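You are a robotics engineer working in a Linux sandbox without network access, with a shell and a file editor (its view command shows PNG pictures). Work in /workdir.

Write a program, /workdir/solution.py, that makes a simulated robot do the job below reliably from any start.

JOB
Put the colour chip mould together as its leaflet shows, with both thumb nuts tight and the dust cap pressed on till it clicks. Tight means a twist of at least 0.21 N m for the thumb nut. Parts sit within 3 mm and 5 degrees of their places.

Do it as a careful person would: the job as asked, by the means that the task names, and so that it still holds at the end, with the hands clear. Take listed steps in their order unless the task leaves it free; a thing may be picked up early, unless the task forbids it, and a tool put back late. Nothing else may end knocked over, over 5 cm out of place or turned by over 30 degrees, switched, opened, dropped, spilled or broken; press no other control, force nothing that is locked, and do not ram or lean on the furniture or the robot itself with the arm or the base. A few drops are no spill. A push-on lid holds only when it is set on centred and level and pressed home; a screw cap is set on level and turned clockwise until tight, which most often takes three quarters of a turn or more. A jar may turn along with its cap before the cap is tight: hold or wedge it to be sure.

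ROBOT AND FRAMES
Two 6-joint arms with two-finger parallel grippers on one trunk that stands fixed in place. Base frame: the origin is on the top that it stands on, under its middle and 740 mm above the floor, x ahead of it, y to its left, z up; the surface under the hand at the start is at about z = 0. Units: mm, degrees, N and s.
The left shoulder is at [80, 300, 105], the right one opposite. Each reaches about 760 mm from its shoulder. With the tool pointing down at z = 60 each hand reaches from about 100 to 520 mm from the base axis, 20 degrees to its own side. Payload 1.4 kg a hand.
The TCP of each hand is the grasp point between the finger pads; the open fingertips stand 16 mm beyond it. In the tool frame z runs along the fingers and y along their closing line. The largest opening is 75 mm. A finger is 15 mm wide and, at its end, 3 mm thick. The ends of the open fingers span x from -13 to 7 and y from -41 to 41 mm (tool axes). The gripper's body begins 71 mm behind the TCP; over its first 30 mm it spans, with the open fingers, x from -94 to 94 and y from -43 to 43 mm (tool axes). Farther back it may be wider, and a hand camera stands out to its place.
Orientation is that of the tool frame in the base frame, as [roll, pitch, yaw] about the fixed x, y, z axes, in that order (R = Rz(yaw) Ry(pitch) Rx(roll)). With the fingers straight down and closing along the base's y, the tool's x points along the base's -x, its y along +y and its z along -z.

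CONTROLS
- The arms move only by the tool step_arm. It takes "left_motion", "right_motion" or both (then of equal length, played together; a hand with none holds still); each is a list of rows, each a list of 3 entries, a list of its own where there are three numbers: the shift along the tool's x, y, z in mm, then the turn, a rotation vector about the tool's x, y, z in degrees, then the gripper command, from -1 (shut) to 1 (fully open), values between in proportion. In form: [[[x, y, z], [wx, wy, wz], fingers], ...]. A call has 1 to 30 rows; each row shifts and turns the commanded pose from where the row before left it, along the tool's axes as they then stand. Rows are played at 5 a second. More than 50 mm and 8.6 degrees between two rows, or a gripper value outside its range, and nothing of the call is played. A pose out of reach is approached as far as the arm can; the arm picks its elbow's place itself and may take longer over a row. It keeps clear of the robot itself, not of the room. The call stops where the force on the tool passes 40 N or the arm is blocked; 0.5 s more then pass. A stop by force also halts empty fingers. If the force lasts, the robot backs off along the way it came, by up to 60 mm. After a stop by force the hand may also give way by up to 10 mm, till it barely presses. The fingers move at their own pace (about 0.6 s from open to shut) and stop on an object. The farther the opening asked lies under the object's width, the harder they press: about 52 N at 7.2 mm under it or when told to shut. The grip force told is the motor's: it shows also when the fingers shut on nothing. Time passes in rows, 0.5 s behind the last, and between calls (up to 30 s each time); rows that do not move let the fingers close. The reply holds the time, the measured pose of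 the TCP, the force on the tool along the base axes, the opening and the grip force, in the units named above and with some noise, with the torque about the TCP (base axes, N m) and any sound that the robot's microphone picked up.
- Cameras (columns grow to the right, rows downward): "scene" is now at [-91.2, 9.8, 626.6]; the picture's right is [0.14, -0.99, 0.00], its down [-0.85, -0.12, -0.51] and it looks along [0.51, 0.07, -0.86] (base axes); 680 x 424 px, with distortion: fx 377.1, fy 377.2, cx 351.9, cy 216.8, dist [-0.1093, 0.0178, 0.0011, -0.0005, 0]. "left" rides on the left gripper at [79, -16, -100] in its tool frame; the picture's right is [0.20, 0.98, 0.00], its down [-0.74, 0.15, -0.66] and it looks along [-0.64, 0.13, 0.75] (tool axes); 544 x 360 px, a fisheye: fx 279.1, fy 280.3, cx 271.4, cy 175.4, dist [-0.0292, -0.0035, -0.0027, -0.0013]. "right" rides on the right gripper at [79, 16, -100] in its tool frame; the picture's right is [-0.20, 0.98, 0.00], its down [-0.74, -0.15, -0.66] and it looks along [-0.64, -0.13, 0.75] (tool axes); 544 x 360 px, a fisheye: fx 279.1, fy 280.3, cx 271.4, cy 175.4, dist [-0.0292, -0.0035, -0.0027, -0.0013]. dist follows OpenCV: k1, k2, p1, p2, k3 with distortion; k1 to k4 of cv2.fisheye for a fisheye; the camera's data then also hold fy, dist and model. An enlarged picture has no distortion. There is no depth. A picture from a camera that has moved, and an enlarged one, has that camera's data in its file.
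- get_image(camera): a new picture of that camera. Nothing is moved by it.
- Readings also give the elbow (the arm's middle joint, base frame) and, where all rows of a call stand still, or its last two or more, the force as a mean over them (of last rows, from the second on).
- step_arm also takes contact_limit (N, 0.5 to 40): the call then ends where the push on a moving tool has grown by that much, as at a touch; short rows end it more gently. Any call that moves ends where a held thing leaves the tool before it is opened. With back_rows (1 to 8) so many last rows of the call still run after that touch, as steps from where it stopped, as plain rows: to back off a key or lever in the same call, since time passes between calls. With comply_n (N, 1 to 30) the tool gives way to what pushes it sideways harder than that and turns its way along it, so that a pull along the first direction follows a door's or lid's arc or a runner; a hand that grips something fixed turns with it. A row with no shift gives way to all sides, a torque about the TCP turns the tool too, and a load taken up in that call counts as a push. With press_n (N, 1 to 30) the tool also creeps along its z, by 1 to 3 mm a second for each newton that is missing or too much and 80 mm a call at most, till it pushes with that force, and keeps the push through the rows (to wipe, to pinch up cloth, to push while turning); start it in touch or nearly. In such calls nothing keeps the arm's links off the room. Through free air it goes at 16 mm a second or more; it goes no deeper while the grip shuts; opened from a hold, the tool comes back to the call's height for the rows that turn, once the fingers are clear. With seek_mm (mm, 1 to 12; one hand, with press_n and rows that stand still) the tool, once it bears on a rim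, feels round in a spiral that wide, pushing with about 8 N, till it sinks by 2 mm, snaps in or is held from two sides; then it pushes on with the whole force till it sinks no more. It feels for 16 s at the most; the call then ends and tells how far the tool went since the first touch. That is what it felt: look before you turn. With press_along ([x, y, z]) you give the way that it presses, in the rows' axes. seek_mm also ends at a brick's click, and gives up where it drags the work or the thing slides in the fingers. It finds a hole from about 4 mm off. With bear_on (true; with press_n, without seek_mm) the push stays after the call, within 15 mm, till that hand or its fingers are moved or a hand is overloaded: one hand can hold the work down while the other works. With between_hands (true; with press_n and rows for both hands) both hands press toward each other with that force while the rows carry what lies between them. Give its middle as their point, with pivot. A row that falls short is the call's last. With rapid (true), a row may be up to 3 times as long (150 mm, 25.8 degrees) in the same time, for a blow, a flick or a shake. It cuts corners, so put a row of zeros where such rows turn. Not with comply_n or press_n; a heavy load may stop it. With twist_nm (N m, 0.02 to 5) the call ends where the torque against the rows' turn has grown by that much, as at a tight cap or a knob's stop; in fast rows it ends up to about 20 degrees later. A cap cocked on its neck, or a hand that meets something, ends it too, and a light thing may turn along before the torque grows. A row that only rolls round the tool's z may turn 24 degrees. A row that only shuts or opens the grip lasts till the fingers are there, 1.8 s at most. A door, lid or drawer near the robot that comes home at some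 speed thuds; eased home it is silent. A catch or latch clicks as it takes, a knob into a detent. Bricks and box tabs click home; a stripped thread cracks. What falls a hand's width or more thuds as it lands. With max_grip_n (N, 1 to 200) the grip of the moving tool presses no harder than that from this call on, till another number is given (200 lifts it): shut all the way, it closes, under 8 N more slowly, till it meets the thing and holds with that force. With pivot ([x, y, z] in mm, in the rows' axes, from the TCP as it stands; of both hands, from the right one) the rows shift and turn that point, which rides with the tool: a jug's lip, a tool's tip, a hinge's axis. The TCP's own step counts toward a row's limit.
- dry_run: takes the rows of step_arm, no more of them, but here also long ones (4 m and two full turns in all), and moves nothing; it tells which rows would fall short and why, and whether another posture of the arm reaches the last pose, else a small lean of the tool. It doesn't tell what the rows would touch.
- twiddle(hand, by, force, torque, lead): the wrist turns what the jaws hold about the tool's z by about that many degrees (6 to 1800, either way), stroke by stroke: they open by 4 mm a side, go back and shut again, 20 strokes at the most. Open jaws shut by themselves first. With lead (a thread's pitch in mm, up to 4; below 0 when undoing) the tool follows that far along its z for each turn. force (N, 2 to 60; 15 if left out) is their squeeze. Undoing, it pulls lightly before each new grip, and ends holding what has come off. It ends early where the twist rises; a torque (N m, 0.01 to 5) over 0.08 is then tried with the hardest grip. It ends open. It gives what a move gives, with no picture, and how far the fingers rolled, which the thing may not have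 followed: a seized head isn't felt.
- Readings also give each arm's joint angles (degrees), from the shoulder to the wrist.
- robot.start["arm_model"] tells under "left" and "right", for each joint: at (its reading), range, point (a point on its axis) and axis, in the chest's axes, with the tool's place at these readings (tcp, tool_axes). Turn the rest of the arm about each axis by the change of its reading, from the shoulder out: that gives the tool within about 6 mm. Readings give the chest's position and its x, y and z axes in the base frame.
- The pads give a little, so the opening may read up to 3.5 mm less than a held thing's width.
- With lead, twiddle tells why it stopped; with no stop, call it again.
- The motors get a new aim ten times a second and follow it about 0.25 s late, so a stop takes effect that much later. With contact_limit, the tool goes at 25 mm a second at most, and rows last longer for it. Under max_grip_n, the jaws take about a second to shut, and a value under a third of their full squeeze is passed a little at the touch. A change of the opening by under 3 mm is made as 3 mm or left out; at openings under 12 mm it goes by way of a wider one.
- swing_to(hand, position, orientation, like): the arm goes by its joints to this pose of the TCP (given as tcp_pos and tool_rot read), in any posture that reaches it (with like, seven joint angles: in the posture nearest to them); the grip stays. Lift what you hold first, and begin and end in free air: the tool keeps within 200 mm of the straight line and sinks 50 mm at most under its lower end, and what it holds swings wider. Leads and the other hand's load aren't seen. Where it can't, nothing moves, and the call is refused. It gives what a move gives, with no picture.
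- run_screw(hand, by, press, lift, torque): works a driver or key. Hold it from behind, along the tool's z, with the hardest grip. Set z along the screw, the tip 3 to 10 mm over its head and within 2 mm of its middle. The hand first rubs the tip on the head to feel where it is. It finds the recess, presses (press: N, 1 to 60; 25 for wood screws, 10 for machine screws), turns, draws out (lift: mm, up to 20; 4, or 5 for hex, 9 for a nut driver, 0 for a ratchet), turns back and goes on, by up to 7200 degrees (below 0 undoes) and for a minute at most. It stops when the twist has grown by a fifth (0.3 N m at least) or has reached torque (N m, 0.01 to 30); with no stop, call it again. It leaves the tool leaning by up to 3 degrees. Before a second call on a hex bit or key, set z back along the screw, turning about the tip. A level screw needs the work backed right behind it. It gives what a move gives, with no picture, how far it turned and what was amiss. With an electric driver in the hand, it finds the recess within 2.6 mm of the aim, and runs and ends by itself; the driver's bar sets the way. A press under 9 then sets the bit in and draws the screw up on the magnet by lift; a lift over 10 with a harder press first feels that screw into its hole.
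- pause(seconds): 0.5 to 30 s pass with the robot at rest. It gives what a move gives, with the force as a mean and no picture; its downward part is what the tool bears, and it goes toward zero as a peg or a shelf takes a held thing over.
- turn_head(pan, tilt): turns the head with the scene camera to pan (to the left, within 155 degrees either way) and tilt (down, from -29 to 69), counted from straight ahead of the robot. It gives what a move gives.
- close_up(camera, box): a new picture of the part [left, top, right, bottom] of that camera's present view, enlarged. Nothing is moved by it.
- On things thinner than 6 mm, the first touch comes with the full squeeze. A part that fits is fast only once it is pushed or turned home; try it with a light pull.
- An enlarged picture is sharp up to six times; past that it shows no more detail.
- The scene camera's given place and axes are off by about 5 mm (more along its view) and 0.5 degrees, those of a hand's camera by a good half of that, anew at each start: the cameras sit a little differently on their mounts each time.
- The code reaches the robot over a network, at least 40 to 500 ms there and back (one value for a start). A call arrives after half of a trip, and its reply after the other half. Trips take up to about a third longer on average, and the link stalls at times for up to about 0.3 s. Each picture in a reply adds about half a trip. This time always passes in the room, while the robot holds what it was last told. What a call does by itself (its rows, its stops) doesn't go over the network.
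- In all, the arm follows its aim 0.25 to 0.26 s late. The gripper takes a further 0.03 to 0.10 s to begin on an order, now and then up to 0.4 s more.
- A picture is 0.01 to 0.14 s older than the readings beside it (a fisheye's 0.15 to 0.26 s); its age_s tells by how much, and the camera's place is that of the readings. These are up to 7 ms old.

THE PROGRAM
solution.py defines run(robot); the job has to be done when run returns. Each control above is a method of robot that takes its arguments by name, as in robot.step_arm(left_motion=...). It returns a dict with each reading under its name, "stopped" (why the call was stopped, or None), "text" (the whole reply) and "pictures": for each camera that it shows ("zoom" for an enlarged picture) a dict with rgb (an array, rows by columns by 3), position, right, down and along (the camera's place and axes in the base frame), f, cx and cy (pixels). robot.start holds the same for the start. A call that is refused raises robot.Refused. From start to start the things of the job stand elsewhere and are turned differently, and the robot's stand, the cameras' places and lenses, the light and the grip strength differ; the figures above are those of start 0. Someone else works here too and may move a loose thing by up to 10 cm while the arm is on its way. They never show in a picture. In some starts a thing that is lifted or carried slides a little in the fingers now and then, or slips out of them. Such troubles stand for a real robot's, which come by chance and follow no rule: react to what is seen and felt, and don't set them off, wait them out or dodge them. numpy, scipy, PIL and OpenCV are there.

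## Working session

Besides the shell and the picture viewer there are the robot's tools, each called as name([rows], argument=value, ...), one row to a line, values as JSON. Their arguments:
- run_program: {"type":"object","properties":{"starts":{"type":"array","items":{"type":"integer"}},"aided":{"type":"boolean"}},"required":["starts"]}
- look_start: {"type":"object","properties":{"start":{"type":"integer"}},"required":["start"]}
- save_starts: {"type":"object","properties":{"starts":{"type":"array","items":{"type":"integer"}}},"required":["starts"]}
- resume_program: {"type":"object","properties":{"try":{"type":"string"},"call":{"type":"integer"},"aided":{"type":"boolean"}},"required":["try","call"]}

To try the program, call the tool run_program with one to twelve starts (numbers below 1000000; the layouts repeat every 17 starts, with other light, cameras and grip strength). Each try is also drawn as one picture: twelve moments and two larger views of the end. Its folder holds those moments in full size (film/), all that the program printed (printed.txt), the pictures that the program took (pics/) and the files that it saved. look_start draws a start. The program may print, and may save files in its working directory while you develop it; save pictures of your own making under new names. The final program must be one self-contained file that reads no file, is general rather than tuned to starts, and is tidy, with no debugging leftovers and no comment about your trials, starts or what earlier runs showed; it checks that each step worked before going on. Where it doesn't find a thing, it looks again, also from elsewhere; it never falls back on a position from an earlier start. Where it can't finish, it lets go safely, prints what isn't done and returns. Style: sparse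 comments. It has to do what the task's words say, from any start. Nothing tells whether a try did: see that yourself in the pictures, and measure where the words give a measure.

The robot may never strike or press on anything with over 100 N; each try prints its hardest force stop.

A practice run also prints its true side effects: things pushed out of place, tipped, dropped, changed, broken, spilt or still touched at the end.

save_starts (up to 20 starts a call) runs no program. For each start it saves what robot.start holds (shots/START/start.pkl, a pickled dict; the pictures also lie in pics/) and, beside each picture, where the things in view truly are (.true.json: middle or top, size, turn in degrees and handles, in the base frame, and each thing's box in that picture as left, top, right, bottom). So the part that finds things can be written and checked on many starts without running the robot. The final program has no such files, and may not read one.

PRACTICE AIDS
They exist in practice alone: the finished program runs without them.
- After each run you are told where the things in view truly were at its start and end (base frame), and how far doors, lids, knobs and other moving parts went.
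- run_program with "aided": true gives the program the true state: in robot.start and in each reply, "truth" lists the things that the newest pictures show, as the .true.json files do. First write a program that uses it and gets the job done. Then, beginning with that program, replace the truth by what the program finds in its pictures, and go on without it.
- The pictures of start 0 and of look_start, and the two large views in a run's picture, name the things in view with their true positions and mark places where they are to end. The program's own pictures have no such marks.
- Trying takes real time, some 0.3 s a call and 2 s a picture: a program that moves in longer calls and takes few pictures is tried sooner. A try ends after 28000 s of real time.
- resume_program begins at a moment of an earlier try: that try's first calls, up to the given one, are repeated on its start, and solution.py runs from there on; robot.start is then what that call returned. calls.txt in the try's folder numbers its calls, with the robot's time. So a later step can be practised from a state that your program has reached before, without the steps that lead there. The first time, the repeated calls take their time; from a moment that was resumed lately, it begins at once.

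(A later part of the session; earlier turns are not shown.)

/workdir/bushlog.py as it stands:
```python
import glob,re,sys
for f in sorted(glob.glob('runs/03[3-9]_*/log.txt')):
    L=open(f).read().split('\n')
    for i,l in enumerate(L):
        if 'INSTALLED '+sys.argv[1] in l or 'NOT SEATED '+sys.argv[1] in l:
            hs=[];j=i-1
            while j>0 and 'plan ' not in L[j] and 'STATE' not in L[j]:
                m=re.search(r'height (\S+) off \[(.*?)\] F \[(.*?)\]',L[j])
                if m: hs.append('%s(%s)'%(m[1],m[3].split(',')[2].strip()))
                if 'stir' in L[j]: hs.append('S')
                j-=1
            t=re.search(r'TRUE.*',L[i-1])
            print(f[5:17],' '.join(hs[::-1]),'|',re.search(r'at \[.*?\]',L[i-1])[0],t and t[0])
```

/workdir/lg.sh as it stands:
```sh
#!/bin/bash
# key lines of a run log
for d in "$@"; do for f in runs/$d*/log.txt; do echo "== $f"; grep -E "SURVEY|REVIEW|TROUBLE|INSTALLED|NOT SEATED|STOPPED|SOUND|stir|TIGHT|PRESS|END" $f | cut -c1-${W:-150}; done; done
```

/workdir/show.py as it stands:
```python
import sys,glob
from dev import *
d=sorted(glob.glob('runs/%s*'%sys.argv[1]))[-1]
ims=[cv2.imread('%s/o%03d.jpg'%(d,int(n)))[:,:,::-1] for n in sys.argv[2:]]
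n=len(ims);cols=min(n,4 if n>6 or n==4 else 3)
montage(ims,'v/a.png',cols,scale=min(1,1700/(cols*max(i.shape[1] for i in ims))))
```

View /workdir/v/a.png

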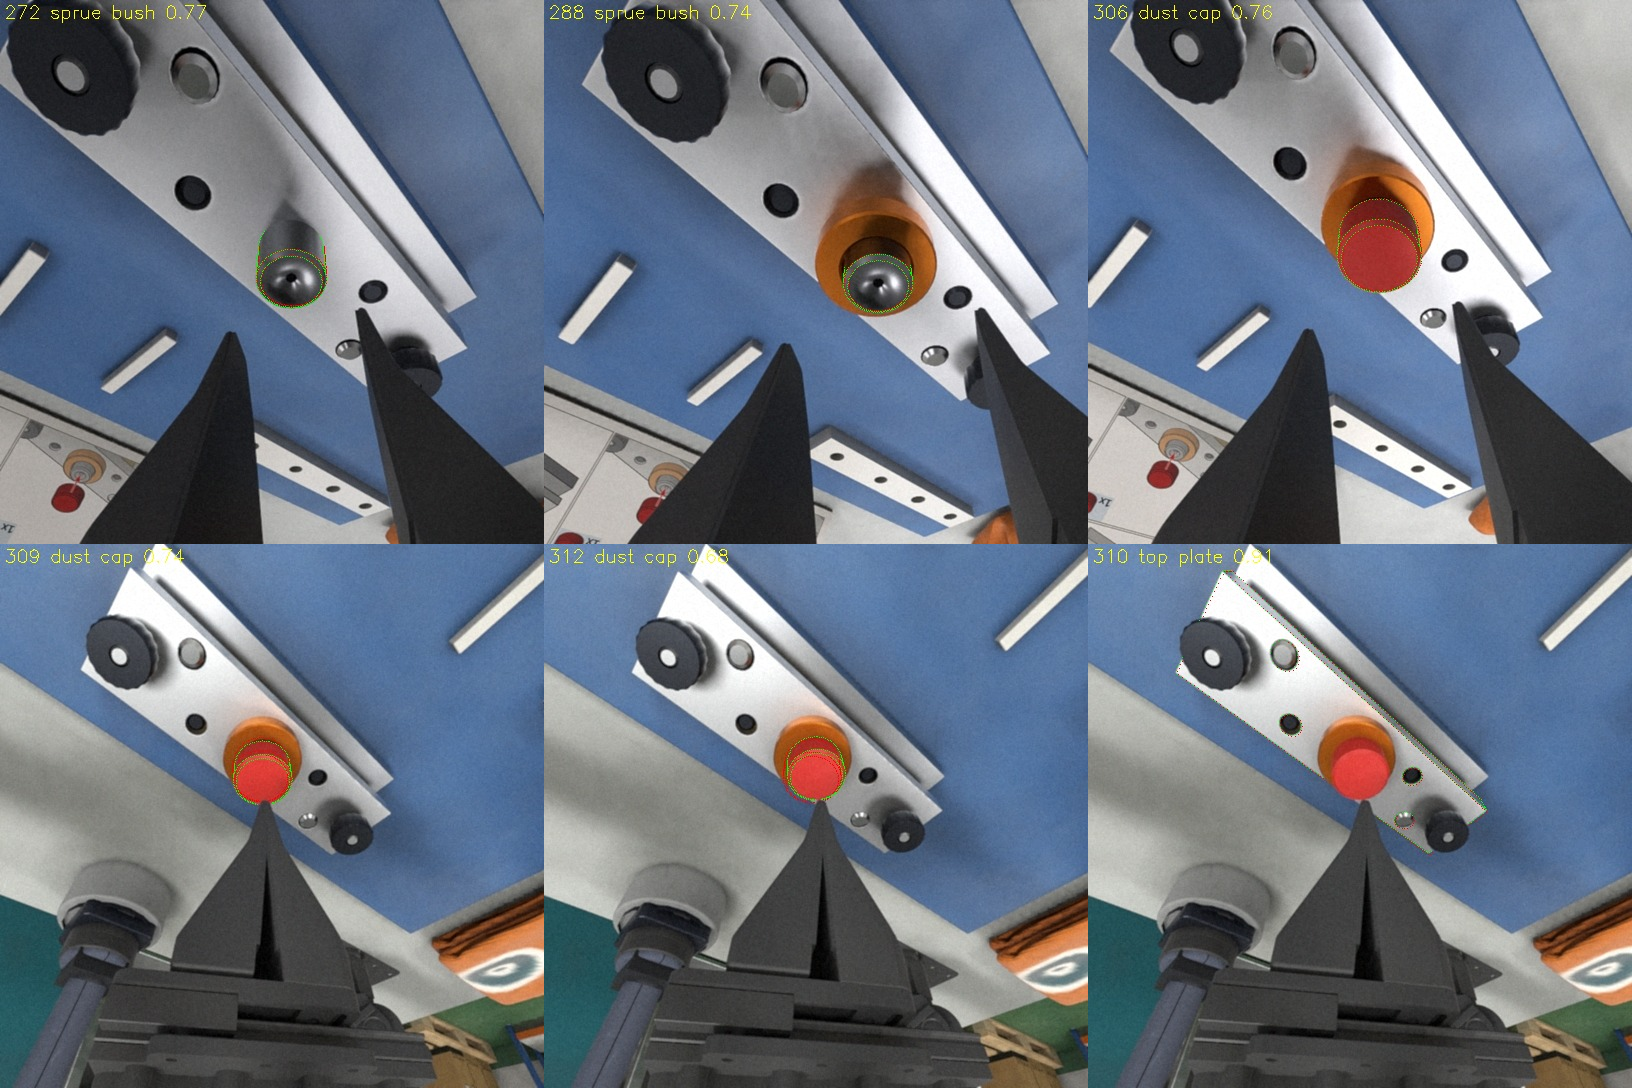

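```bash
cd /workdir && for k in 'guide pin' 'core pin' 'locating ring' 'dust cap'; do echo "== $k"; python3 bushlog.py "$k" | grep -E "^03[56]" | sed -E 's/\| at \[[^]]*\]//; s/_start/ /' | cut -c1-170; done
```

```text
== guide pin
035 122 14.7(-0.2) 8.1(-0.1) 0.4(3.9)  TRUE [133  72  35] t8 y49.0
035 122 14.7(-0.4) 7.6(-0.3) -0.3(5.3)  TRUE [159 189  38] t8 y-141.0
035 125 15.8(-0.5) 12.0(-0.5) 10.8(2.1) S 9.5(-0.1) 15.1(-0.3) 9.6(-0.2) 5.2(0.0) 0.6(0.2)  TRUE [ 261 -127   39] t0 y117.0
035 125 14.6(-0.8) 13.6(7.5) S 13.7(5.7) 14.1(-0.8) 6.6(-0.5) 1.2(6.3) 1.2(5.8)  TRUE [ 229 -243   39] t0 y5.0
035 128 13.1(-0.5) 7.2(0.0) 0.4(1.8)  TRUE [261 -27  39] t0 y87.0
035 128 15.6(-0.4) 7.2(1.1) 1.3(1.4) 1.3(1.1)  TRUE [ 229 -143   39] t0 y-5.0
035 131 14.1(0.8) 5.9(0.5) 0.8(7.4)  TRUE [261  73  39] t0 y92.0
035 131 15.6(0.0) 11.1(0.8) 8.3(1.1) -0.1(1.1)  TRUE [229 -43  39] t0 y70.0
035 134 13.3(-0.5) 10.8(2.9) 10.5(4.6) S 5.6(0.2) 0.4(2.2)  TRUE [261 -27  39] t0 y22.0
035 134 15.6(0.5) 9.7(1.1) 2.7(0.2) 1.0(1.3)  TRUE [ 229 -143   39] t0 y111.0
035 142 14.5(-0.2) 7.3(-0.3) 0.7(7.0)  TRUE [ 229 -243   39] t0 y0.0
035 142 13.0(-1.3) 6.8(0.8) 0.2(2.2)  TRUE [ 261 -127   39] t0 y103.0
036 136 13.1(-1.7) 5.3(-0.2) 0.3(4.1)  TRUE [261  23  39] t0 y-129.0
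036 136 16.3(0.0) 7.9(-0.5) -0.5(2.1)  TRUE [229 -93  39] t0 y-74.0
036 137 13.1(-0.6) 11.2(3.1) 6.2(0.2) 0.9(3.7)  TRUE [261  23  39] t0 y45.0
036 137 15.3(0.3) 8.4(-0.7) 0.5(3.6)  TRUE [229 -93  39] t0 y-143.0
036 140 13.8(-0.4) 9.1(-0.5) 3.1(0.1) 0.9(3.1)  TRUE [261  73  39] t0 y101.0
036 140 13.8(-0.4) 10.1(2.4) 5.5(-0.7) 0.6(2.0)  TRUE [229 -43  39] t0 y-81.0
036 141 14.5(-0.5) 7.7(-0.9) 1.9(6.6) 1.9(5.2)  TRUE [261  73  39] t0 y-119.0
036 141 14.8(-0.1) 7.1(-0.5) 0.6(4.1)  TRUE [229 -43  39] t0 y-106.0
036 144 13.2(-1.0) 9.4(-0.9) 4.3(-0.3) 2.3(4.9) 2.3(4.6)  TRUE [261  73  39] t0 y-154.0
036 144 15.0(-0.4) 10.7(1.7) 10.3(4.2) S 4.2(-0.1) 0.3(4.8)  TRUE [229 -43  39] t0 y19.0
036 145 15.3(-0.6) 8.8(-0.5) 0.6(2.0)  TRUE [261 -27  39] t0 y94.0
036 145 13.3(-0.4) 5.8(-1.0) 1.5(2.1) 1.5(1.9)  TRUE [ 229 -143   39] t0 y4.0
036 146 15.1(-0.4) 7.2(0.6) 2.1(6.2) 2.1(6.4)  TRUE [261  86  39] t0 y45.0
036 146 14.0(-0.3) 6.6(0.4) 1.3(5.4) 1.3(4.8)  TRUE [228 -30  39] t180 y20.0
036 149 12.7(0.3) 5.6(0.4) 0.8(4.8)  TRUE [259  83  39] t0 y143.0
036 149 13.4(0.1) 6.5(0.2) 1.5(4.5) 1.5(4.3)  TRUE [226 -32  39] t0 y10.0
== core pin
035 122 16.1(-1.4) 8.4(-0.2) -1.0(4.4)  TRUE [158  94  42] t8 y-123.0
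035 122 17.3(0.5) 10.5(-0.3) 1.5(3.5) 1.2(5.9)  TRUE [133 167  38] t172 y26.0
035 125 16.3(1.2) 8.0(-0.4) 0.7(8.2)  TRUE [ 256 -223   43] t0 y-76.0
035 125 17.8(-0.3) 15.9(2.8) 15.9(2.4) S 10.8(0.7) 1.6(1.7) 1.5(2.5)  TRUE [ 234 -148   43] t0 y-39.0
035 128 17.8(0.1) 10.9(0.2) 0.6(0.5)  TRUE [234 -47  43] t0 y125.0
035 128 16.7(0.5) 11.5(1.6) 4.3(0.6) -2.5(3.7)  TRUE [ 256 -122   43] t180 y51.0
035 131 16.9(0.1) 15.1(4.0) 8.2(-0.6) 1.8(3.8) 1.5(6.5)  TRUE [235  53  43] t0 y15.0
035 131 16.8(-0.4) 9.7(0.1) 0.9(2.8)  TRUE [256 -21  43] t180 y-11.0
035 134 14.9(-0.7) 10.2(0.0) 2.2(0.4) 0.1(1.2)  TRUE [234 -48  43] t0 y142.0
035 134 14.8(0.5) 6.1(0.5) 1.3(2.5) 1.3(2.8)  TRUE [ 256 -122   43] t0 y22.0
035 142 17.3(-0.4) 9.2(-0.7) 0.7(3.7)  TRUE [ 256 -223   43] t0 y-61.0
035 142 14.4(-0.2) 4.5(0.3) 1.2(4.2) 1.2(3.9)  TRUE [ 234 -147   43] t0 y-26.0
036 136 16.0(0.3) 8.2(-0.3) -1.1(2.2)  TRUE [234   3  43] t0 y96.0
036 136 14.7(-0.1) 7.4(0.3) 1.4(3.2) 1.3(2.8)  TRUE [256 -71  43] t180 y168.0
036 137 15.7(-0.7) 8.7(0.5) 0.5(4.3)  TRUE [234   3  43] t0 y61.0
036 137 16.5(0.6) 8.1(-0.5) 1.9(4.0) 1.6(4.5)  TRUE [256 -72  43] t180 y177.0
036 140 16.8(0.3) 13.2(1.7) 6.2(-1.0) -1.1(3.9)  TRUE [233  52  43] t0 y135.0
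036 140 16.2(-1.1) 10.3(-0.6) 2.5(-0.5) 0.9(2.4)  TRUE [256 -21  43] t0 y-60.0
036 141 17.0(0.0) 14.8(5.5) 12.7(1.7) 5.8(-0.1) 0.1(4.6)  TRUE [235  52  43] t0 y71.0
036 141 17.6(-0.4) 16.3(4.0) S 16.6(2.3) 17.7(0.1) 9.9(-0.5) 0.7(4.6)  TRUE [256 -23  43] t0 y-37.0
036 144 15.8(0.1) 9.1(1.1) -0.6(1.5)  TRUE [234  51  43] t0 y-32.0
036 144 16.5(-0.4) 9.9(0.2) 1.5(1.7) 1.4(5.2)  TRUE [256 -23  43] t0 y-84.0
036 145 16.3(-0.2) 8.7(0.8) 0.1(0.3)  TRUE [234 -47  43] t0 y119.0
036 145 17.4(0.1) 15.2(5.5) 15.1(5.6) S 9.6(-0.2) 2.1(5.1) 2.1(6.3)  TRUE [ 256 -121   43] t0 y90.0
036 146 16.8(-0.4) 11.4(0.3) 6.5(-0.1) 0.3(5.6)  TRUE [233  66  43] t0 y140.0
036 146 15.7(-0.3) 7.8(0.3) -0.3(5.0)  TRUE [255  -9  43] t0 y-2.0
036 149 16.2(-0.3) 10.1(-0.3) 1.3(0.4) 0.4(3.7)  TRUE [252 -12  43] t0 y-147.0
036 149 15.5(-0.1) 10.5(-0.8) 0.9(-0.2)  TRUE [233  63  43] t180 y42.0
== locating ring
035 122 23.2(-0.5) 17.1(0.9) 7.8(0.2) -0.6(2.1)  TRUE [136 132  60] t8 y62.0
035 125 22.6(0.1) 16.1(0.6) 4.9(0.4) 0.3(4.8)  TRUE [ 246 -184   63] t0 y126.0
035 131 21.6(0.0) 15.7(-0.5) 6.3(0.4) 0.4(2.5)  TRUE [247  15  63] t0 y42.0
035 134 22.7(-1.1) 16.5(0.7) 5.9(0.7) -0.3(3.4)  TRUE [245 -84  63] t0 y128.0
035 142 22.3(-0.8) 15.5(-0.7) 4.3(0.7) -0.0(4.5)  TRUE [ 246 -185   63] t0 y129.0
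036 136 21.2(-0.5) 15.3(-0.3) 4.9(-0.3) -0.4(3.5)  TRUE [246 -33  63] t0 y53.0
036 137 22.7(-0.4) 17.8(-0.1) 11.7(-0.6) 2.2(0.3) 1.0(2.6)  TRUE [245 -36  63] t0 y-29.0
036 141 22.8(0.3) 13.9(0.9) 1.9(0.7) -0.0(3.3)  TRUE [245  14  63] t0 y-43.0
036 144 21.8(-0.2) 14.9(0.1) 8.2(0.1) 0.4(0.1)  TRUE [245  17  63] t0 y-113.0
036 145 22.7(-0.5) 19.7(2.6) 15.2(0.7) 4.9(-0.3) 0.7(4.6)  TRUE [245 -85  63] t0 y-161.0
036 146 23.3(0.6) 17.0(0.1) 6.5(0.4) -0.2(3.0)  TRUE [243  27  63] t0 y51.0
036 149 22.9(0.9) 17.7(0.2) 11.0(-0.2) 1.2(0.8) 1.0(3.5)  TRUE [241  26  63] t0 y-58.0
== dust cap
035 122 9.5(0.6) 4.7(1.2) 3.5(3.7) S -1.0(0.7)  TRUE [134 131  76] t8 y-21.0
035 125 9.2(-0.1) 5.1(2.1) 0.3(3.8)  TRUE [ 245 -184   80] t1 y81.0
035 131 6.5(0.0) 1.6(0.3) -0.4(2.2)  TRUE [247  15  80] t0 y-136.0
035 134 8.8(-0.2) 4.8(1.5) 3.4(2.9) S -0.5(0.0)  TRUE [244 -85  80] t0 y168.0
035 142 8.0(0.1) 0.8(-0.2)  TRUE [ 246 -186   80] t0 y80.0
036 136 8.4(-0.1) 2.6(0.2) -0.5(2.8)  TRUE [246 -33  80] t0 y-121.0
036 137 8.2(-1.0) 4.9(3.2) -0.1(5.8)  TRUE [245 -35  80] t1 y-178.0
036 141 6.0(0.4) 1.0(3.4) 0.7(4.6)  TRUE [245  14  81] t2 y-53.0
036 144 8.4(-0.5) 4.0(0.7) 3.5(2.2) S -0.3(0.0)  TRUE [247  17  80] t0 y-46.0
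036 145 9.5(0.7) 5.0(2.0) 0.6(6.1)  TRUE [245 -86  81] t1 y91.0
036 146 8.2(0.3) -0.1(1.2)  TRUE [244  27  80] t0 y-133.0
036 149 8.5(0.0) 3.9(1.0) 3.5(2.3) S 0.0(0.6)  TRUE [241  26  80] t0 y-173.0
```

```bash
cd /workdir && W=200 ./lg.sh 036_start140 | tail -42; grep -n "thumb nut score 0.4" runs/036_start140/log.txt | cut -c1-170 | head
```

```text
  606 NOT SEATED cavity insert [-1.8 -0.7 -2.4 -0.5 -0.7  0. ] clock 288.3 call 191
  670   stir 3.5
  702 INSTALLED cavity insert [-0.5  0.1 -0.   0.  -0.  -0. ] clock 369.1 call 249
  841 INSTALLED cavity insert [-0.2  0.2  0.   0.   0.  -0.1] clock 501.4 call 344
  896 INSTALLED core pin [-0.2  0.   0.  -0.  -0.  45. ] clock 553.1 call 379
  942 INSTALLED core pin [ -0.1   0.    0.    0.   -0.  -90. ] clock 597.4 call 413
  996 INSTALLED guide pin [  0.3   0.1   0.    0.    0.  120. ] clock 645.6 call 448
 1052 INSTALLED guide pin [  -0.1   -0.     0.    -0.    -0.  -105. ] clock 697.2 call 484
 1057 REVIEW [True, True, True, True, True, True, True]
 1123 INSTALLED top plate [ 0.2  0.1  0.  -0.   0.  -0.1] clock 752.5 call 526
 1173   stir 3.5
 1192 INSTALLED thumb nut [-0.2 -0.2  0.   0.  -0.  30. ] clock 809.2 call 568
 1293   stir 3.5
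 1319   stir 3.5
 1338 INSTALLED thumb nut [ 0.1  0.2  0.  -0.   0.  15. ] clock 925.4 call 645
 1635 TROUBLE the thumb nut is not where it was call 724 in ['screw_down', 'work', 'look']
 1714 TROUBLE the thumb nut is not where it was call 763 in ['install', 'take']
 1746 TROUBLE the thumb nut is not where it was call 783 in ['install', 'take']
 1772 TROUBLE the thumb nut is not where it was call 798 in ['install', 'approach', 'inspect']
 1845 TROUBLE the thumb nut is not where it was call 844 in ['install', 'approach', 'inspect']
 1915 TROUBLE the thumb nut is not where it was call 892 in ['install', 'approach', 'inspect']
 1986 TROUBLE the thumb nut is not where it was call 931 in ['install', 'approach', 'inspect']
 2035 TROUBLE the thumb nut is not where it was call 964 in ['install', 'approach', 'inspect']
 2171 TROUBLE the thumb nut is not where it was call 1029 in ['install', 'approach', 'inspect']
 2227 TROUBLE the thumb nut is not where it was call 1064 in ['install', 'approach', 'inspect']
 2354 TROUBLE the thumb nut is not where it was call 1137 in ['install', 'approach', 'inspect']
 2411 TROUBLE the thumb nut is not where it was call 1174 in ['install', 'approach', 'inspect']
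 2590 INSTALLED thumb nut [  -0.3    0.1   -6.9   -0.     0.  -165. ] clock 2066.2 call 1267
 2899   STOPPED stopped in row 11 (right hand): the torque grew by the amount asked; the commanded pose is now the measured one
 2995 TIGHT right 100 turned 2000 [0.19, 0.2, 0.28, 0.25, 0.25, 0.28, 0.34, 0.33, 0.32, 0.36, 0.32, 0.34, 0.36, 0.42]
 3038 TIGHT left 100 turned 2150 [-0.01, 0.0, -0.02, -0.02, 0.03, -0.04, -0.02, 0.01, 0.11, 0.3, 0.22, 0.11, 0.34, 0.46]
 3074   STOPPED stopped in row 9 (right hand): the held thing left the tool; the commanded pose is now the measured one
 3099   STOPPED stopped in row 3 (right hand): the held thing left the tool; the commanded pose is now the measured one
 3099 TROUBLE the right arm was stopped: stopped in row 3 (right hand): the held thing left the tool; the commanded pose is now the measured one call 1449 in ['screw_down', 'work', 'tighten', 'trace',
 3145   STOPPED stopped in row 4 (right hand): the held thing left the tool; the commanded pose is now the measured one
 3145 TROUBLE the right arm was stopped: stopped in row 4 (right hand): the held thing left the tool; the commanded pose is now the measured one call 1477 in ['screw_down', 'work', 'tighten', 'trace',
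 3174   STOPPED stopped in row 4 (right hand): the held thing left the tool; the commanded pose is now the measured one
 3174 TROUBLE the right arm was stopped: stopped in row 4 (right hand): the held thing left the tool; the commanded pose is now the measured one call 1496 in ['screw_down', 'work', 'tighten', 'trace',
 3206   STOPPED stopped in row 3 (right hand): the held thing left the tool; the commanded pose is now the measured one
 3206 TROUBLE the right arm was stopped: stopped in row 3 (right hand): the held thing left the tool; the commanded pose is now the measured one call 1515 in ['screw_down', 'work', 'tighten', 'trace',
 3234   STOPPED stopped in row 4 (right hand): the held thing left the tool; the commanded pose is now the measured one
 3234 END too many troubles cpu 421
629: 1634   o233 thumb nut score 0.45 seen 156 sur 0 d [ 0.  -0.2  0. ] [ 0. -0. -0.] at [250.4  92.2  67.4] TRUE [245  95  67] t0 y-12.0
630: 1635   o234 thumb nut score 0.47 seen 156 sur 4 d [ 0.6 -0.9  1.3] [-0.  0. -0.] at [250.9  91.5  68.7] TRUE [245  95  67] t0 y-12.0
650: 1714   o244 thumb nut score 0.42 seen 148 sur 12 d [-3.6  0.9 -0.8] [ 0.1 -0.1  0.2] at [191.8  76.   83.5] TRUE [245  95  67] t0 y-12.0
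```

```bash
cd /workdir && cat src/d_belief.py; grep -h "thumb nut score" runs/03[4-6]_*/log.txt | awk '{for(i=1;i<=NF;i++) if($i=="score") print int($(i+1)*20)/20}' | sort -n | uniq -c
```

```text
# ---------------------------------------------------------------- what is known

class Belief:
    """One Kalman filter over the errors of arms and cameras and the poses of things."""

    def __init__(self):
        self.x, self.P = np.zeros(0), np.zeros((0, 0))
        self.things = []

    def add(self, mean, deviation):
        slots = len(self.x) + np.arange(len(mean))
        self.x, self.P = np.r_[self.x, mean], np.pad(self.P, (0, len(mean)))
        self.P[slots, slots] = np.square(deviation)
        return slots

    def fade(self, slots, keep, fresh):
        """Keeps that share of what is known of the slots and adds a fresh covariance."""
        self.x[slots] *= keep
        self.P[slots] *= np.reshape(keep, (-1, 1))
        self.P[:, slots] *= keep
        self.P[np.ix_(slots, slots)] += fresh

    def expect(self, thing, view):
        """Where the thing should appear, the Jacobian of that pose and its covariance."""
        def seen(x):
            T = inv(view.camera.eye(x, view.lens)) @ thing.pose(x)
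            return pose(T[:3, 3] * (1 + x[thing.shrink]), T[:3, :3])

        T, H = seen(self.x), np.zeros((6, len(self.x)))
        for i in {*thing.slots, *thing.shrink, *view.camera.lens_slots}:
            x = self.x.copy()
            x[i] += 0.01
            H[:, i] = twist_to(T, seen(x)) / 0.01
        return view.eye @ T, H, H @ self.P @ H.T + 1e-4 * np.eye(6)

    def match(self, thing, view):
        """The best fit of a thing near where it is expected."""
        T, _, S = self.expect(thing, view)
        kind, shape = thing.kind, thing.shape
        draws = np.random.default_rng(0).multivariate_normal(np.zeros(6), S, 40)
        across = np.std(draws[:, :3] @ T[:3, :3].T @ view.eye[:3, :2], 0).max()
        wobble = np.radians(draws[:, 3:].std(0).max()) * norm(shape.edges[:, :3], axis=1).max()
        guesses = [T] + [moved(T, d) for d in draws[:int(3 * wobble ** 2)]]
        hits = [hit for G in guesses for hit in slide(shape, G, view, 3 * across + 1, grid_for(kind))]
        hits = sorted(hits, key=lambda hit: -hit[0])[:4]

        def fitted(guess, off):
            fit = refine(shape, guess, [view], T, S, off)
            off = twist_to(T, fit.T)
            fit.surprise = off @ np.linalg.solve(S, off)
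            return fit

        def merit(fit):
            return fit.score - 0.003 * fit.surprise

        fit = max((fitted(G, np.clip(wobble, 0.7, 2.5)) for G in (T, *(hit[1] for hit in hits))), key=merit)
        for draw in draws * 0.8 if kind is FINGERS else ():   # one finger may fit while the other doesn't
            fit = fit if fit.score > 0.78 else max(fit, fitted(moved(T, draw), 2.5), key=merit)
        return shaken(fit, fitted, merit, 0.7) if len(kind.faces) > 1 else fit

    def learn(self, thing, view, fit):
        T, H, S = self.expect(thing, view)
        floor = spread(inv(view.eye) @ T, (0.12, 0.12, 0.004 * norm(T[:3, 3] - view.eye[:3, 3])), 0.15)
        gain = self.P @ H.T @ np.linalg.inv(np.eye(6) + fit.info @ (S + floor))
        self.x += gain @ (fit.info @ twist_to(T, fit.T) + fit.pull)
        self.P -= gain @ fit.info @ H @ self.P
        self.P = (self.P + self.P.T) / 2
        for other in self.things:
            other.local = moved(other.local, self.x[other.own])
            self.x[other.own] = 0
        view.eye = view.camera.eye(self.x, view.lens)


class Thing:
    """Something with an uncertain pose, either in the room or riding on a hand or another thing."""

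    def __init__(self, belief, kind, T, cov):
        self.belief, self.kind, self.shape = belief, kind, kind.shape
        self.own = belief.add(np.zeros(6), 0)
        self.shrink = belief.add([0], 0.25 / kind.radius * (kind in PARTS))  # it may look smaller than its model
        self.sighted, self.misses = False, 0
        self.put(T, cov)
        belief.things.append(self)

    def put(self, T, cov, parent=None):
        self.parent = parent
        self.local = inv(parent.T) @ T if parent else T
        self.belief.fade(self.own, 0, cov)

    def loosen(self, shifts, turns):
        self.belief.fade(self.own, 1, spread(self.T, shifts, turns))

    def pose(self, x):
        T = moved(self.local, x[self.own])
        return self.parent.pose(x) @ T if self.parent else T

    @property
    def T(self):
        return self.pose(self.belief.x)

    def bodies(self):
        """Corners of its convex bodies, but for the board that things lie on and the pole that the head is on."""
        return [apply(self.T, solid.points) for solid in self.shape.solids[self.kind in (STAND, BOARD):]]

    @property
    def slots(self):
        return [*self.own, *(self.parent.slots if self.parent else ())]


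class Head:
    """The scene camera."""

    def __init__(self, robot, belief):
        self.robot, self.belief = robot, belief
        self.lens_slots = belief.add(np.zeros(6), [4, 4, 8, 0.45, 0.45, 0.45])
        self.lens = robot.start['pictures']['scene']

    def eye(self, x, lens):
        return moved(camera_pose(lens), x[self.lens_slots])

    def face(self, point):
        self.robot.turn_head(pan=float(np.degrees(np.arctan2(point[1], point[0] + 65))), tilt=60)
        self.lens = self.robot.get_image(camera='scene')['pictures']['scene']
        return View(self.lens, self)

    def look(self, points):
        size = np.array(self.lens['rgb'].shape[1::-1])
        uv = np.clip(View(self.lens, self).pixels(points), 0, size)
        half = np.maximum(np.ptp(uv, axis=0), size / 6) / 2
        middle = np.clip((uv.min(0) + uv.max(0)) / 2, half, size - half)
        reply = self.robot.close_up(camera='scene', box=[int(v) for v in (*(middle - half), *(middle + half))])
        return View(reply['pictures']['zoom'], self)
      1 0.05
      1 0.1
      5 0.15
      2 0.2
      2 0.25
      5 0.3
      2 0.4
      2 0.45
      4 0.5
     18 0.55
     37 0.6
     86 0.65
    240 0.7
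    316 0.75
    131 0.8
     20 0.85
      1 0.9
      1 0.95
```

```bash
cd /workdir && sed -n 596,632p runs/036_start140/log.txt | grep -v "grip\|go " | cut -c1-150; python3 show.py 036_start140 224 230 233 234; grep -n "TIGHT" runs/03[4-6]_*/log.txt | sed -E 's/runs\///; s/log.txt:[0-9]+://; s/_start/ /' | cut -c1-140
```

```text
 1519   o219 top plate score 0.86 seen 295 sur 0 d [-0.   0.3 -0.3] [0. 0. 0.] at [250.3  13.   50.6] TRUE [244  16  51] t0 y-90.0
 1519   o220 bolster score 1.00 seen 88 sur 0 d [ 0.1  0.1 -0.1] [0. 0. 0.] at [250.7  12.5  29.8] TRUE [245  15  42] t0 y-90.0
 1519   o221 thumb nut score 0.77 seen 153 sur 0 d [ 0.   0.2 -0.2] [-0.  0.  0.] at [250.9  92.6  69.5] TRUE [245  95  70] t0 y-14.0
 1519   nut turned 1396 z 39.70
 1542   o222 top plate score 0.86 seen 309 sur 0 d [ 0.1  0.2 -0.2] [ 0. -0. -0.] at [250.4  13.1  50.7] TRUE [244  16  51] t0 y-90.0
 1543   o223 bolster score 1.00 seen 87 sur 0 d [ 0.1  0.1 -0.1] [0. 0. 0.] at [250.7  12.7  29.8] TRUE [245  15  42] t0 y-90.0
 1543   o224 thumb nut score 0.77 seen 153 sur 1 d [ 0.  -0.1  0.1] [-0.1 -0.  -0. ] at [250.9  92.5  69.1] TRUE [245  95  69] t0 y147.0
 1543   nut turned 1595 z 39.08
 1573   o225 top plate score 0.87 seen 299 sur 0 d [ 0.1  0.1 -0.6] [0.1 0.  0. ] at [250.4  13.2  50.3] TRUE [244  16  51] t0 y-90.0
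 1573   o226 bolster score 1.00 seen 88 sur 0 d [ 0.1  0.1 -0.1] [ 0. -0. -0.] at [250.8  12.6  29.8] TRUE [245  15  42] t0 y-90.0
 1573   o227 thumb nut score 0.73 seen 152 sur 0 d [ 0.1  0.1 -0.1] [-0. -0. -0.] at [251.1  92.6  68.3] TRUE [245  95  68] t0 y-46.0
 1573   nut turned 1795 z 38.42
 1609   o228 top plate score 0.86 seen 297 sur 0 d [ 0.2  0.  -0.6] [0. 0. 0.] at [250.5  13.1  50.3] TRUE [244  16  51] t0 y-90.0
 1609   o229 bolster score 0.99 seen 85 sur 0 d [ 0.1  0.1 -0.2] [ 0. -0.  0.] at [250.9  12.6  29.7] TRUE [245  15  42] t0 y-90.0
 1609   o230 thumb nut score 0.76 seen 153 sur 1 d [-0.  -0.1  0.1] [-0.1 -0.  -0. ] at [251.1  92.3  67.8] TRUE [245  95  68] t0 y111.0
 1609   nut turned 1995 z 37.81
 1634   o231 top plate score 0.82 seen 403 sur 5 d [-2.3 -1.2  0.1] [-0.1  0.1 -0.3] at [248.1  11.8  51. ] TRUE [244  16  51] t0 y-90.0
 1634   o232 bolster score 0.97 seen 235 sur 2 d [-0.3  0.1  0.2] [-0.1  0.1 -0.1] at [249.5  12.4  30.1] TRUE [245  15  42] t0 y-90.0
 1634   o233 thumb nut score 0.45 seen 156 sur 0 d [ 0.  -0.2  0. ] [ 0. -0. -0.] at [250.4  92.2  67.4] TRUE [245  95  67] t0 y-12.0
 1635   o234 thumb nut score 0.47 seen 156 sur 4 d [ 0.6 -0.9  1.3] [-0.  0. -0.] at [250.9  91.5  68.7] TRUE [245  95  67] t0 y-12.0
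 1635 TROUBLE the thumb nut is not where it was call 724 in ['screw_down', 'work', 'look']
034 104/ 2316 TIGHT left 100 turned 2249 [-0.05, 0.06, -0.02, 0.01, 0.05, 0.06, 0.09, 0.11, 0.09, 0.16, 0.21, 0.28, 0.36, 0.42]
034 104/ 2359 TIGHT left 100 turned 2145 [-0.01, -0.02, 0.01, -0.03, 0.0, -0.01, -0.01, -0.02, 0.01, -0.04, 0.23, 0.23, 0.26, 0.44]
034 104/ 2389 TIGHT left 100 turned 2261 [0.26, 0.44, 0.01, -0.01, 0.0, 0.01, -0.02, 0.01, 0.0, 0.01, -0.02, -0.04, 0.34, 0.51]
034 109/ 2456 TIGHT right 100 turned 2204 [-0.02, -0.03, -0.01, -0.04, 0.05, 0.0, 0.08, 0.02, 0.12, 0.15, 0.22, 0.27, 0.38, 0.48]
034 109/ 2529 TIGHT right 100 turned 2187 [-0.05, -0.03, 0.09, 0.13, 0.13, 0.24, 0.24, 0.29, 0.31, 0.37, 0.34, 0.39, 0.39, 0.43]
034 109/ 2570 TIGHT right 100 turned 2230 [0.39, 0.43, 0.02, 0.05, 0.03, 0.0, 0.02, -0.01, 0.07, 0.33, 0.33, 0.17, 0.32, 0.52]
034 112/ 3442 TIGHT right 100 turned 2264 [0.03, 0.04, 0.1, 0.08, 0.06, 0.1, 0.2, 0.15, 0.21, 0.24, 0.32, 0.41, 0.41, 0.42]
034 112/ 3539 TIGHT left 100 turned 2178 [-0.04, 0.23, 0.28, 0.37, 0.41, 0.4, 0.37, 0.35, 0.31, 0.24, 0.16, 0.23, 0.39, 0.42]
034 112/ 3576 TIGHT right 100 turned 2289 [0.0, 0.0, 0.03, 0.0, 0.03, 0.01, -0.02, -0.03, 0.01, 0.01, -0.04, 0.16, 0.13, 0.57]
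035 122/ 2945 TIGHT left 100 turned 2246 [0.06, 0.14, 0.16, 0.16, 0.2, 0.12, 0.2, 0.17, 0.22, 0.29, 0.34, 0.32, 0.36, 0.42]
035 122/ 3027 TIGHT left 20 turned 2183 [-0.02, -0.01, 0.07, 0.29, 0.26, 0.11, 0.36, 0.02, -0.01, 0.06, -0.01, 0.01, 0.12, 0.33]
035 122/ 3064 TIGHT left 80 turned 2274 [0.01, -0.04, 0.02, -0.03, -0.03, 0.03, -0.01, -0.02, -0.01, 0.13, 0.25, 0.12, 0.26, 0.47]
035 125/ 1923 TIGHT right 100 turned 2283 [0.11, 0.08, 0.13, 0.13, 0.24, 0.21, 0.19, 0.25, 0.11, 0.24, 0.3, 0.37, 0.39, 0.44]
035 125/ 1993 TIGHT right 100 turned 2182 [0.28, 0.38, 0.41, 0.27, 0.09, -0.01, 0.03, 0.01, -0.01, -0.04, -0.02, 0.0, 0.11, 0.42]
035 125/ 2014 TIGHT right 100 turned 2297 [-0.04, -0.02, 0.0, 0.11, 0.42, 0.01, -0.03, 0.0, -0.03, 0.02, 0.02, 0.01, 0.25, 0.42]
035 131/ 2147 TIGHT right 100 turned 2303 [0.16, 0.21, 0.27, 0.3, 0.35, 0.33, 0.36, 0.37, 0.32, 0.21, 0.2, 0.16, 0.37, 0.42]
035 131/ 2194 TIGHT left 100 turned 2149 [0.03, 0.0, -0.05, -0.01, 0.0, 0.03, 0.01, -0.02, 0.15, 0.27, 0.36, 0.4, 0.4, 0.47]
035 131/ 2229 TIGHT right 100 turned 2318 [0.03, -0.04, 0.01, -0.01, -0.04, -0.01, -0.03, -0.01, 0.0, -0.03, -0.08, 0.29, 0.4, 0.42]
035 134/ 2253 TIGHT right 100 turned 2330 [0.35, 0.38, 0.31, 0.0, -0.02, -0.02, -0.01, 0.0, 0.13, 0.38, 0.29, 0.34, 0.25, -0.03]
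035 134/ 2402 TIGHT right 100 turned 2263 [0.37, 0.3, 0.07, 0.31, 0.05, 0.01, 0.01, -0.02, 0.03, -0.01, -0.02, -0.02, 0.28, 0.45]
035 134/ 2437 TIGHT right 100 turned 2364 [0.45, 0.01, -0.01, 0.0, -0.05, 0.02, 0.05, 0.05, 0.4, 0.33, 0.32, 0.16, 0.18, 0.55]
035 142/ 2057 TIGHT right 100 turned 2210 [-0.04, 0.04, -0.02, -0.06, -0.02, -0.02, -0.02, 0.02, 0.05, 0.1, 0.15, 0.34, 0.38, 0.42]
035 142/ 2132 TIGHT right 100 turned 2210 [0.16, 0.24, 0.29, 0.34, 0.35, 0.36, 0.35, 0.37, 0.37, 0.26, 0.19, 0.33, 0.41, 0.46]
035 142/ 2154 TIGHT right 100 turned 2217 [0.26, 0.19, 0.33, 0.41, 0.46, 0.03, -0.03, -0.01, 0.0, -0.01, 0.02, 0.0, 0.02, 0.59]
036 136/ 2102 TIGHT right 100 turned 2293 [0.11, 0.15, 0.14, 0.15, 0.2, 0.06, 0.23, 0.25, 0.31, 0.37, 0.36, 0.36, 0.4, 0.42]
036 136/ 2140 TIGHT left 100 turned 2140 [0.0, 0.01, 0.01, 0.0, -0.01, 0.01, -0.01, 0.0, 0.01, -0.07, 0.28, 0.28, 0.36, 0.45]
036 136/ 2229 TIGHT right 100 turned 2385 [0.0, 0.01, -0.03, -0.02, 0.01, -0.01, 0.39, 0.37, 0.3, 0.24, 0.08, 0.34, 0.4, 0.44]
036 137/ 2248 TIGHT right 100 turned 2333 [0.3, 0.28, 0.38, 0.39, 0.36, 0.26, 0.21, -0.01, 0.04, 0.02, 0.05, 0.16, 0.11, 0.36]
036 137/ 2318 TIGHT left 100 turned 2194 [0.06, 0.29, 0.32, 0.31, 0.2, 0.09, 0.34, 0.39, 0.39, 0.32, 0.25, 0.22, 0.04, 0.42]
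036 137/ 2357 TIGHT right 100 turned 2361 [0.01, 0.01, -0.04, 0.0, -0.03, 0.04, -0.03, -0.02, -0.03, 0.08, 0.23, 0.08, 0.31, 0.42]
036 140/ 2995 TIGHT right 100 turned 2000 [0.19, 0.2, 0.28, 0.25, 0.25, 0.28, 0.34, 0.33, 0.32, 0.36, 0.32, 0.34, 0.36, 0.42]
036 140/ 3038 TIGHT left 100 turned 2150 [-0.01, 0.0, -0.02, -0.02, 0.03, -0.04, -0.02, 0.01, 0.11, 0.3, 0.22, 0.11, 0.34, 0.46]
036 141/ 1690 TIGHT right 100 turned 2215 [0.0, 0.02, -0.01, 0.0, 0.04, 0.02, 0.0, 0.1, 0.12, 0.17, 0.19, 0.28, 0.34, 0.45]
036 141/ 1762 TIGHT left 100 turned 2204 [-0.01, 0.11, 0.07, 0.18, 0.09, 0.22, 0.3, 0.28, 0.31, 0.26, 0.13, 0.38, 0.39, 0.49]
036 141/ 1793 TIGHT right 100 turned 2222 [0.02, 0.01, -0.02, 0.0, 0.03, 0.03, -0.03, -0.02, -0.01, 0.01, -0.02, 0.0, -0.08, 0.46]
036 144/ 1959 TIGHT right 100 turned 2272 [0.06, 0.04, 0.05, 0.06, 0.12, 0.11, 0.14, 0.14, 0.13, 0.25, 0.29, 0.29, 0.27, 0.42]
036 144/ 2003 TIGHT left 100 turned 2147 [-0.02, 0.04, 0.0, -0.05, 0.01, -0.02, -0.02, -0.02, -0.05, 0.15, 0.29, 0.33, 0.35, 0.45]
036 144/ 2051 TIGHT right 100 turned 2308 [-0.02, 0.0, -0.02, 0.0, 0.01, 0.0, 0.0, 0.04, 0.41, 0.36, 0.31, 0.24, -0.01, 0.55]
036 145/ 1903 TIGHT right 100 turned 2251 [0.03, 0.06, 0.04, 0.04, 0.07, 0.12, 0.09, 0.16, 0.22, 0.31, 0.34, 0.36, 0.38, 0.43]
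036 145/ 1937 TIGHT right 100 turned 2146 [0.0, 0.01, -0.02, -0.02, -0.02, -0.01, 0.0, 0.01, 0.01, 0.19, 0.24, 0.34, 0.39, 0.42]
036 145/ 1961 TIGHT right 100 turned 2262 [0.42, 0.03, 0.03, 0.03, -0.02, -0.02, 0.04, -0.05, 0.02, 0.01, -0.02, -0.03, 0.33, 0.46]
036 146/ 2160 TIGHT right 100 turned 2281 [0.04, 0.07, 0.15, 0.12, 0.13, 0.16, 0.23, 0.25, 0.28, 0.3, 0.22, 0.18, 0.29, 0.43]
036 146/ 2220 TIGHT left 100 turned 2165 [0.0, 0.0, 0.0, 0.0, 0.0, 0.05, 0.25, 0.33, 0.34, 0.27, 0.27, 0.09, 0.23, 0.48]
036 146/ 2253 TIGHT right 100 turned 2296 [-0.01, -0.03, 0.01, -0.01, 0.0, 0.02, -0.02, -0.01, -0.02, -0.01, 0.01, 0.0, 0.2, 0.51]
036 149/ 1981 TIGHT right 100 turned 2259 [0.05, 0.05, 0.04, 0.06, 0.1, 0.13, 0.15, 0.25, 0.33, 0.28, 0.16, 0.03, 0.33, 0.6]
036 149/ 2027 TIGHT left 100 turned 2150 [0.0, 0.02, 0.01, 0.01, 0.0, -0.05, -0.01, 0.0, 0.16, 0.24, 0.36, 0.37, 0.34, 0.42]
036 149/ 2067 TIGHT right 100 turned 2282 [0.0, 0.0, -0.04, -0.02, -0.03, -0.02, 0.0, -0.01, -0.03, 0.04, 0.16, 0.28, 0.41, 0.48]
```

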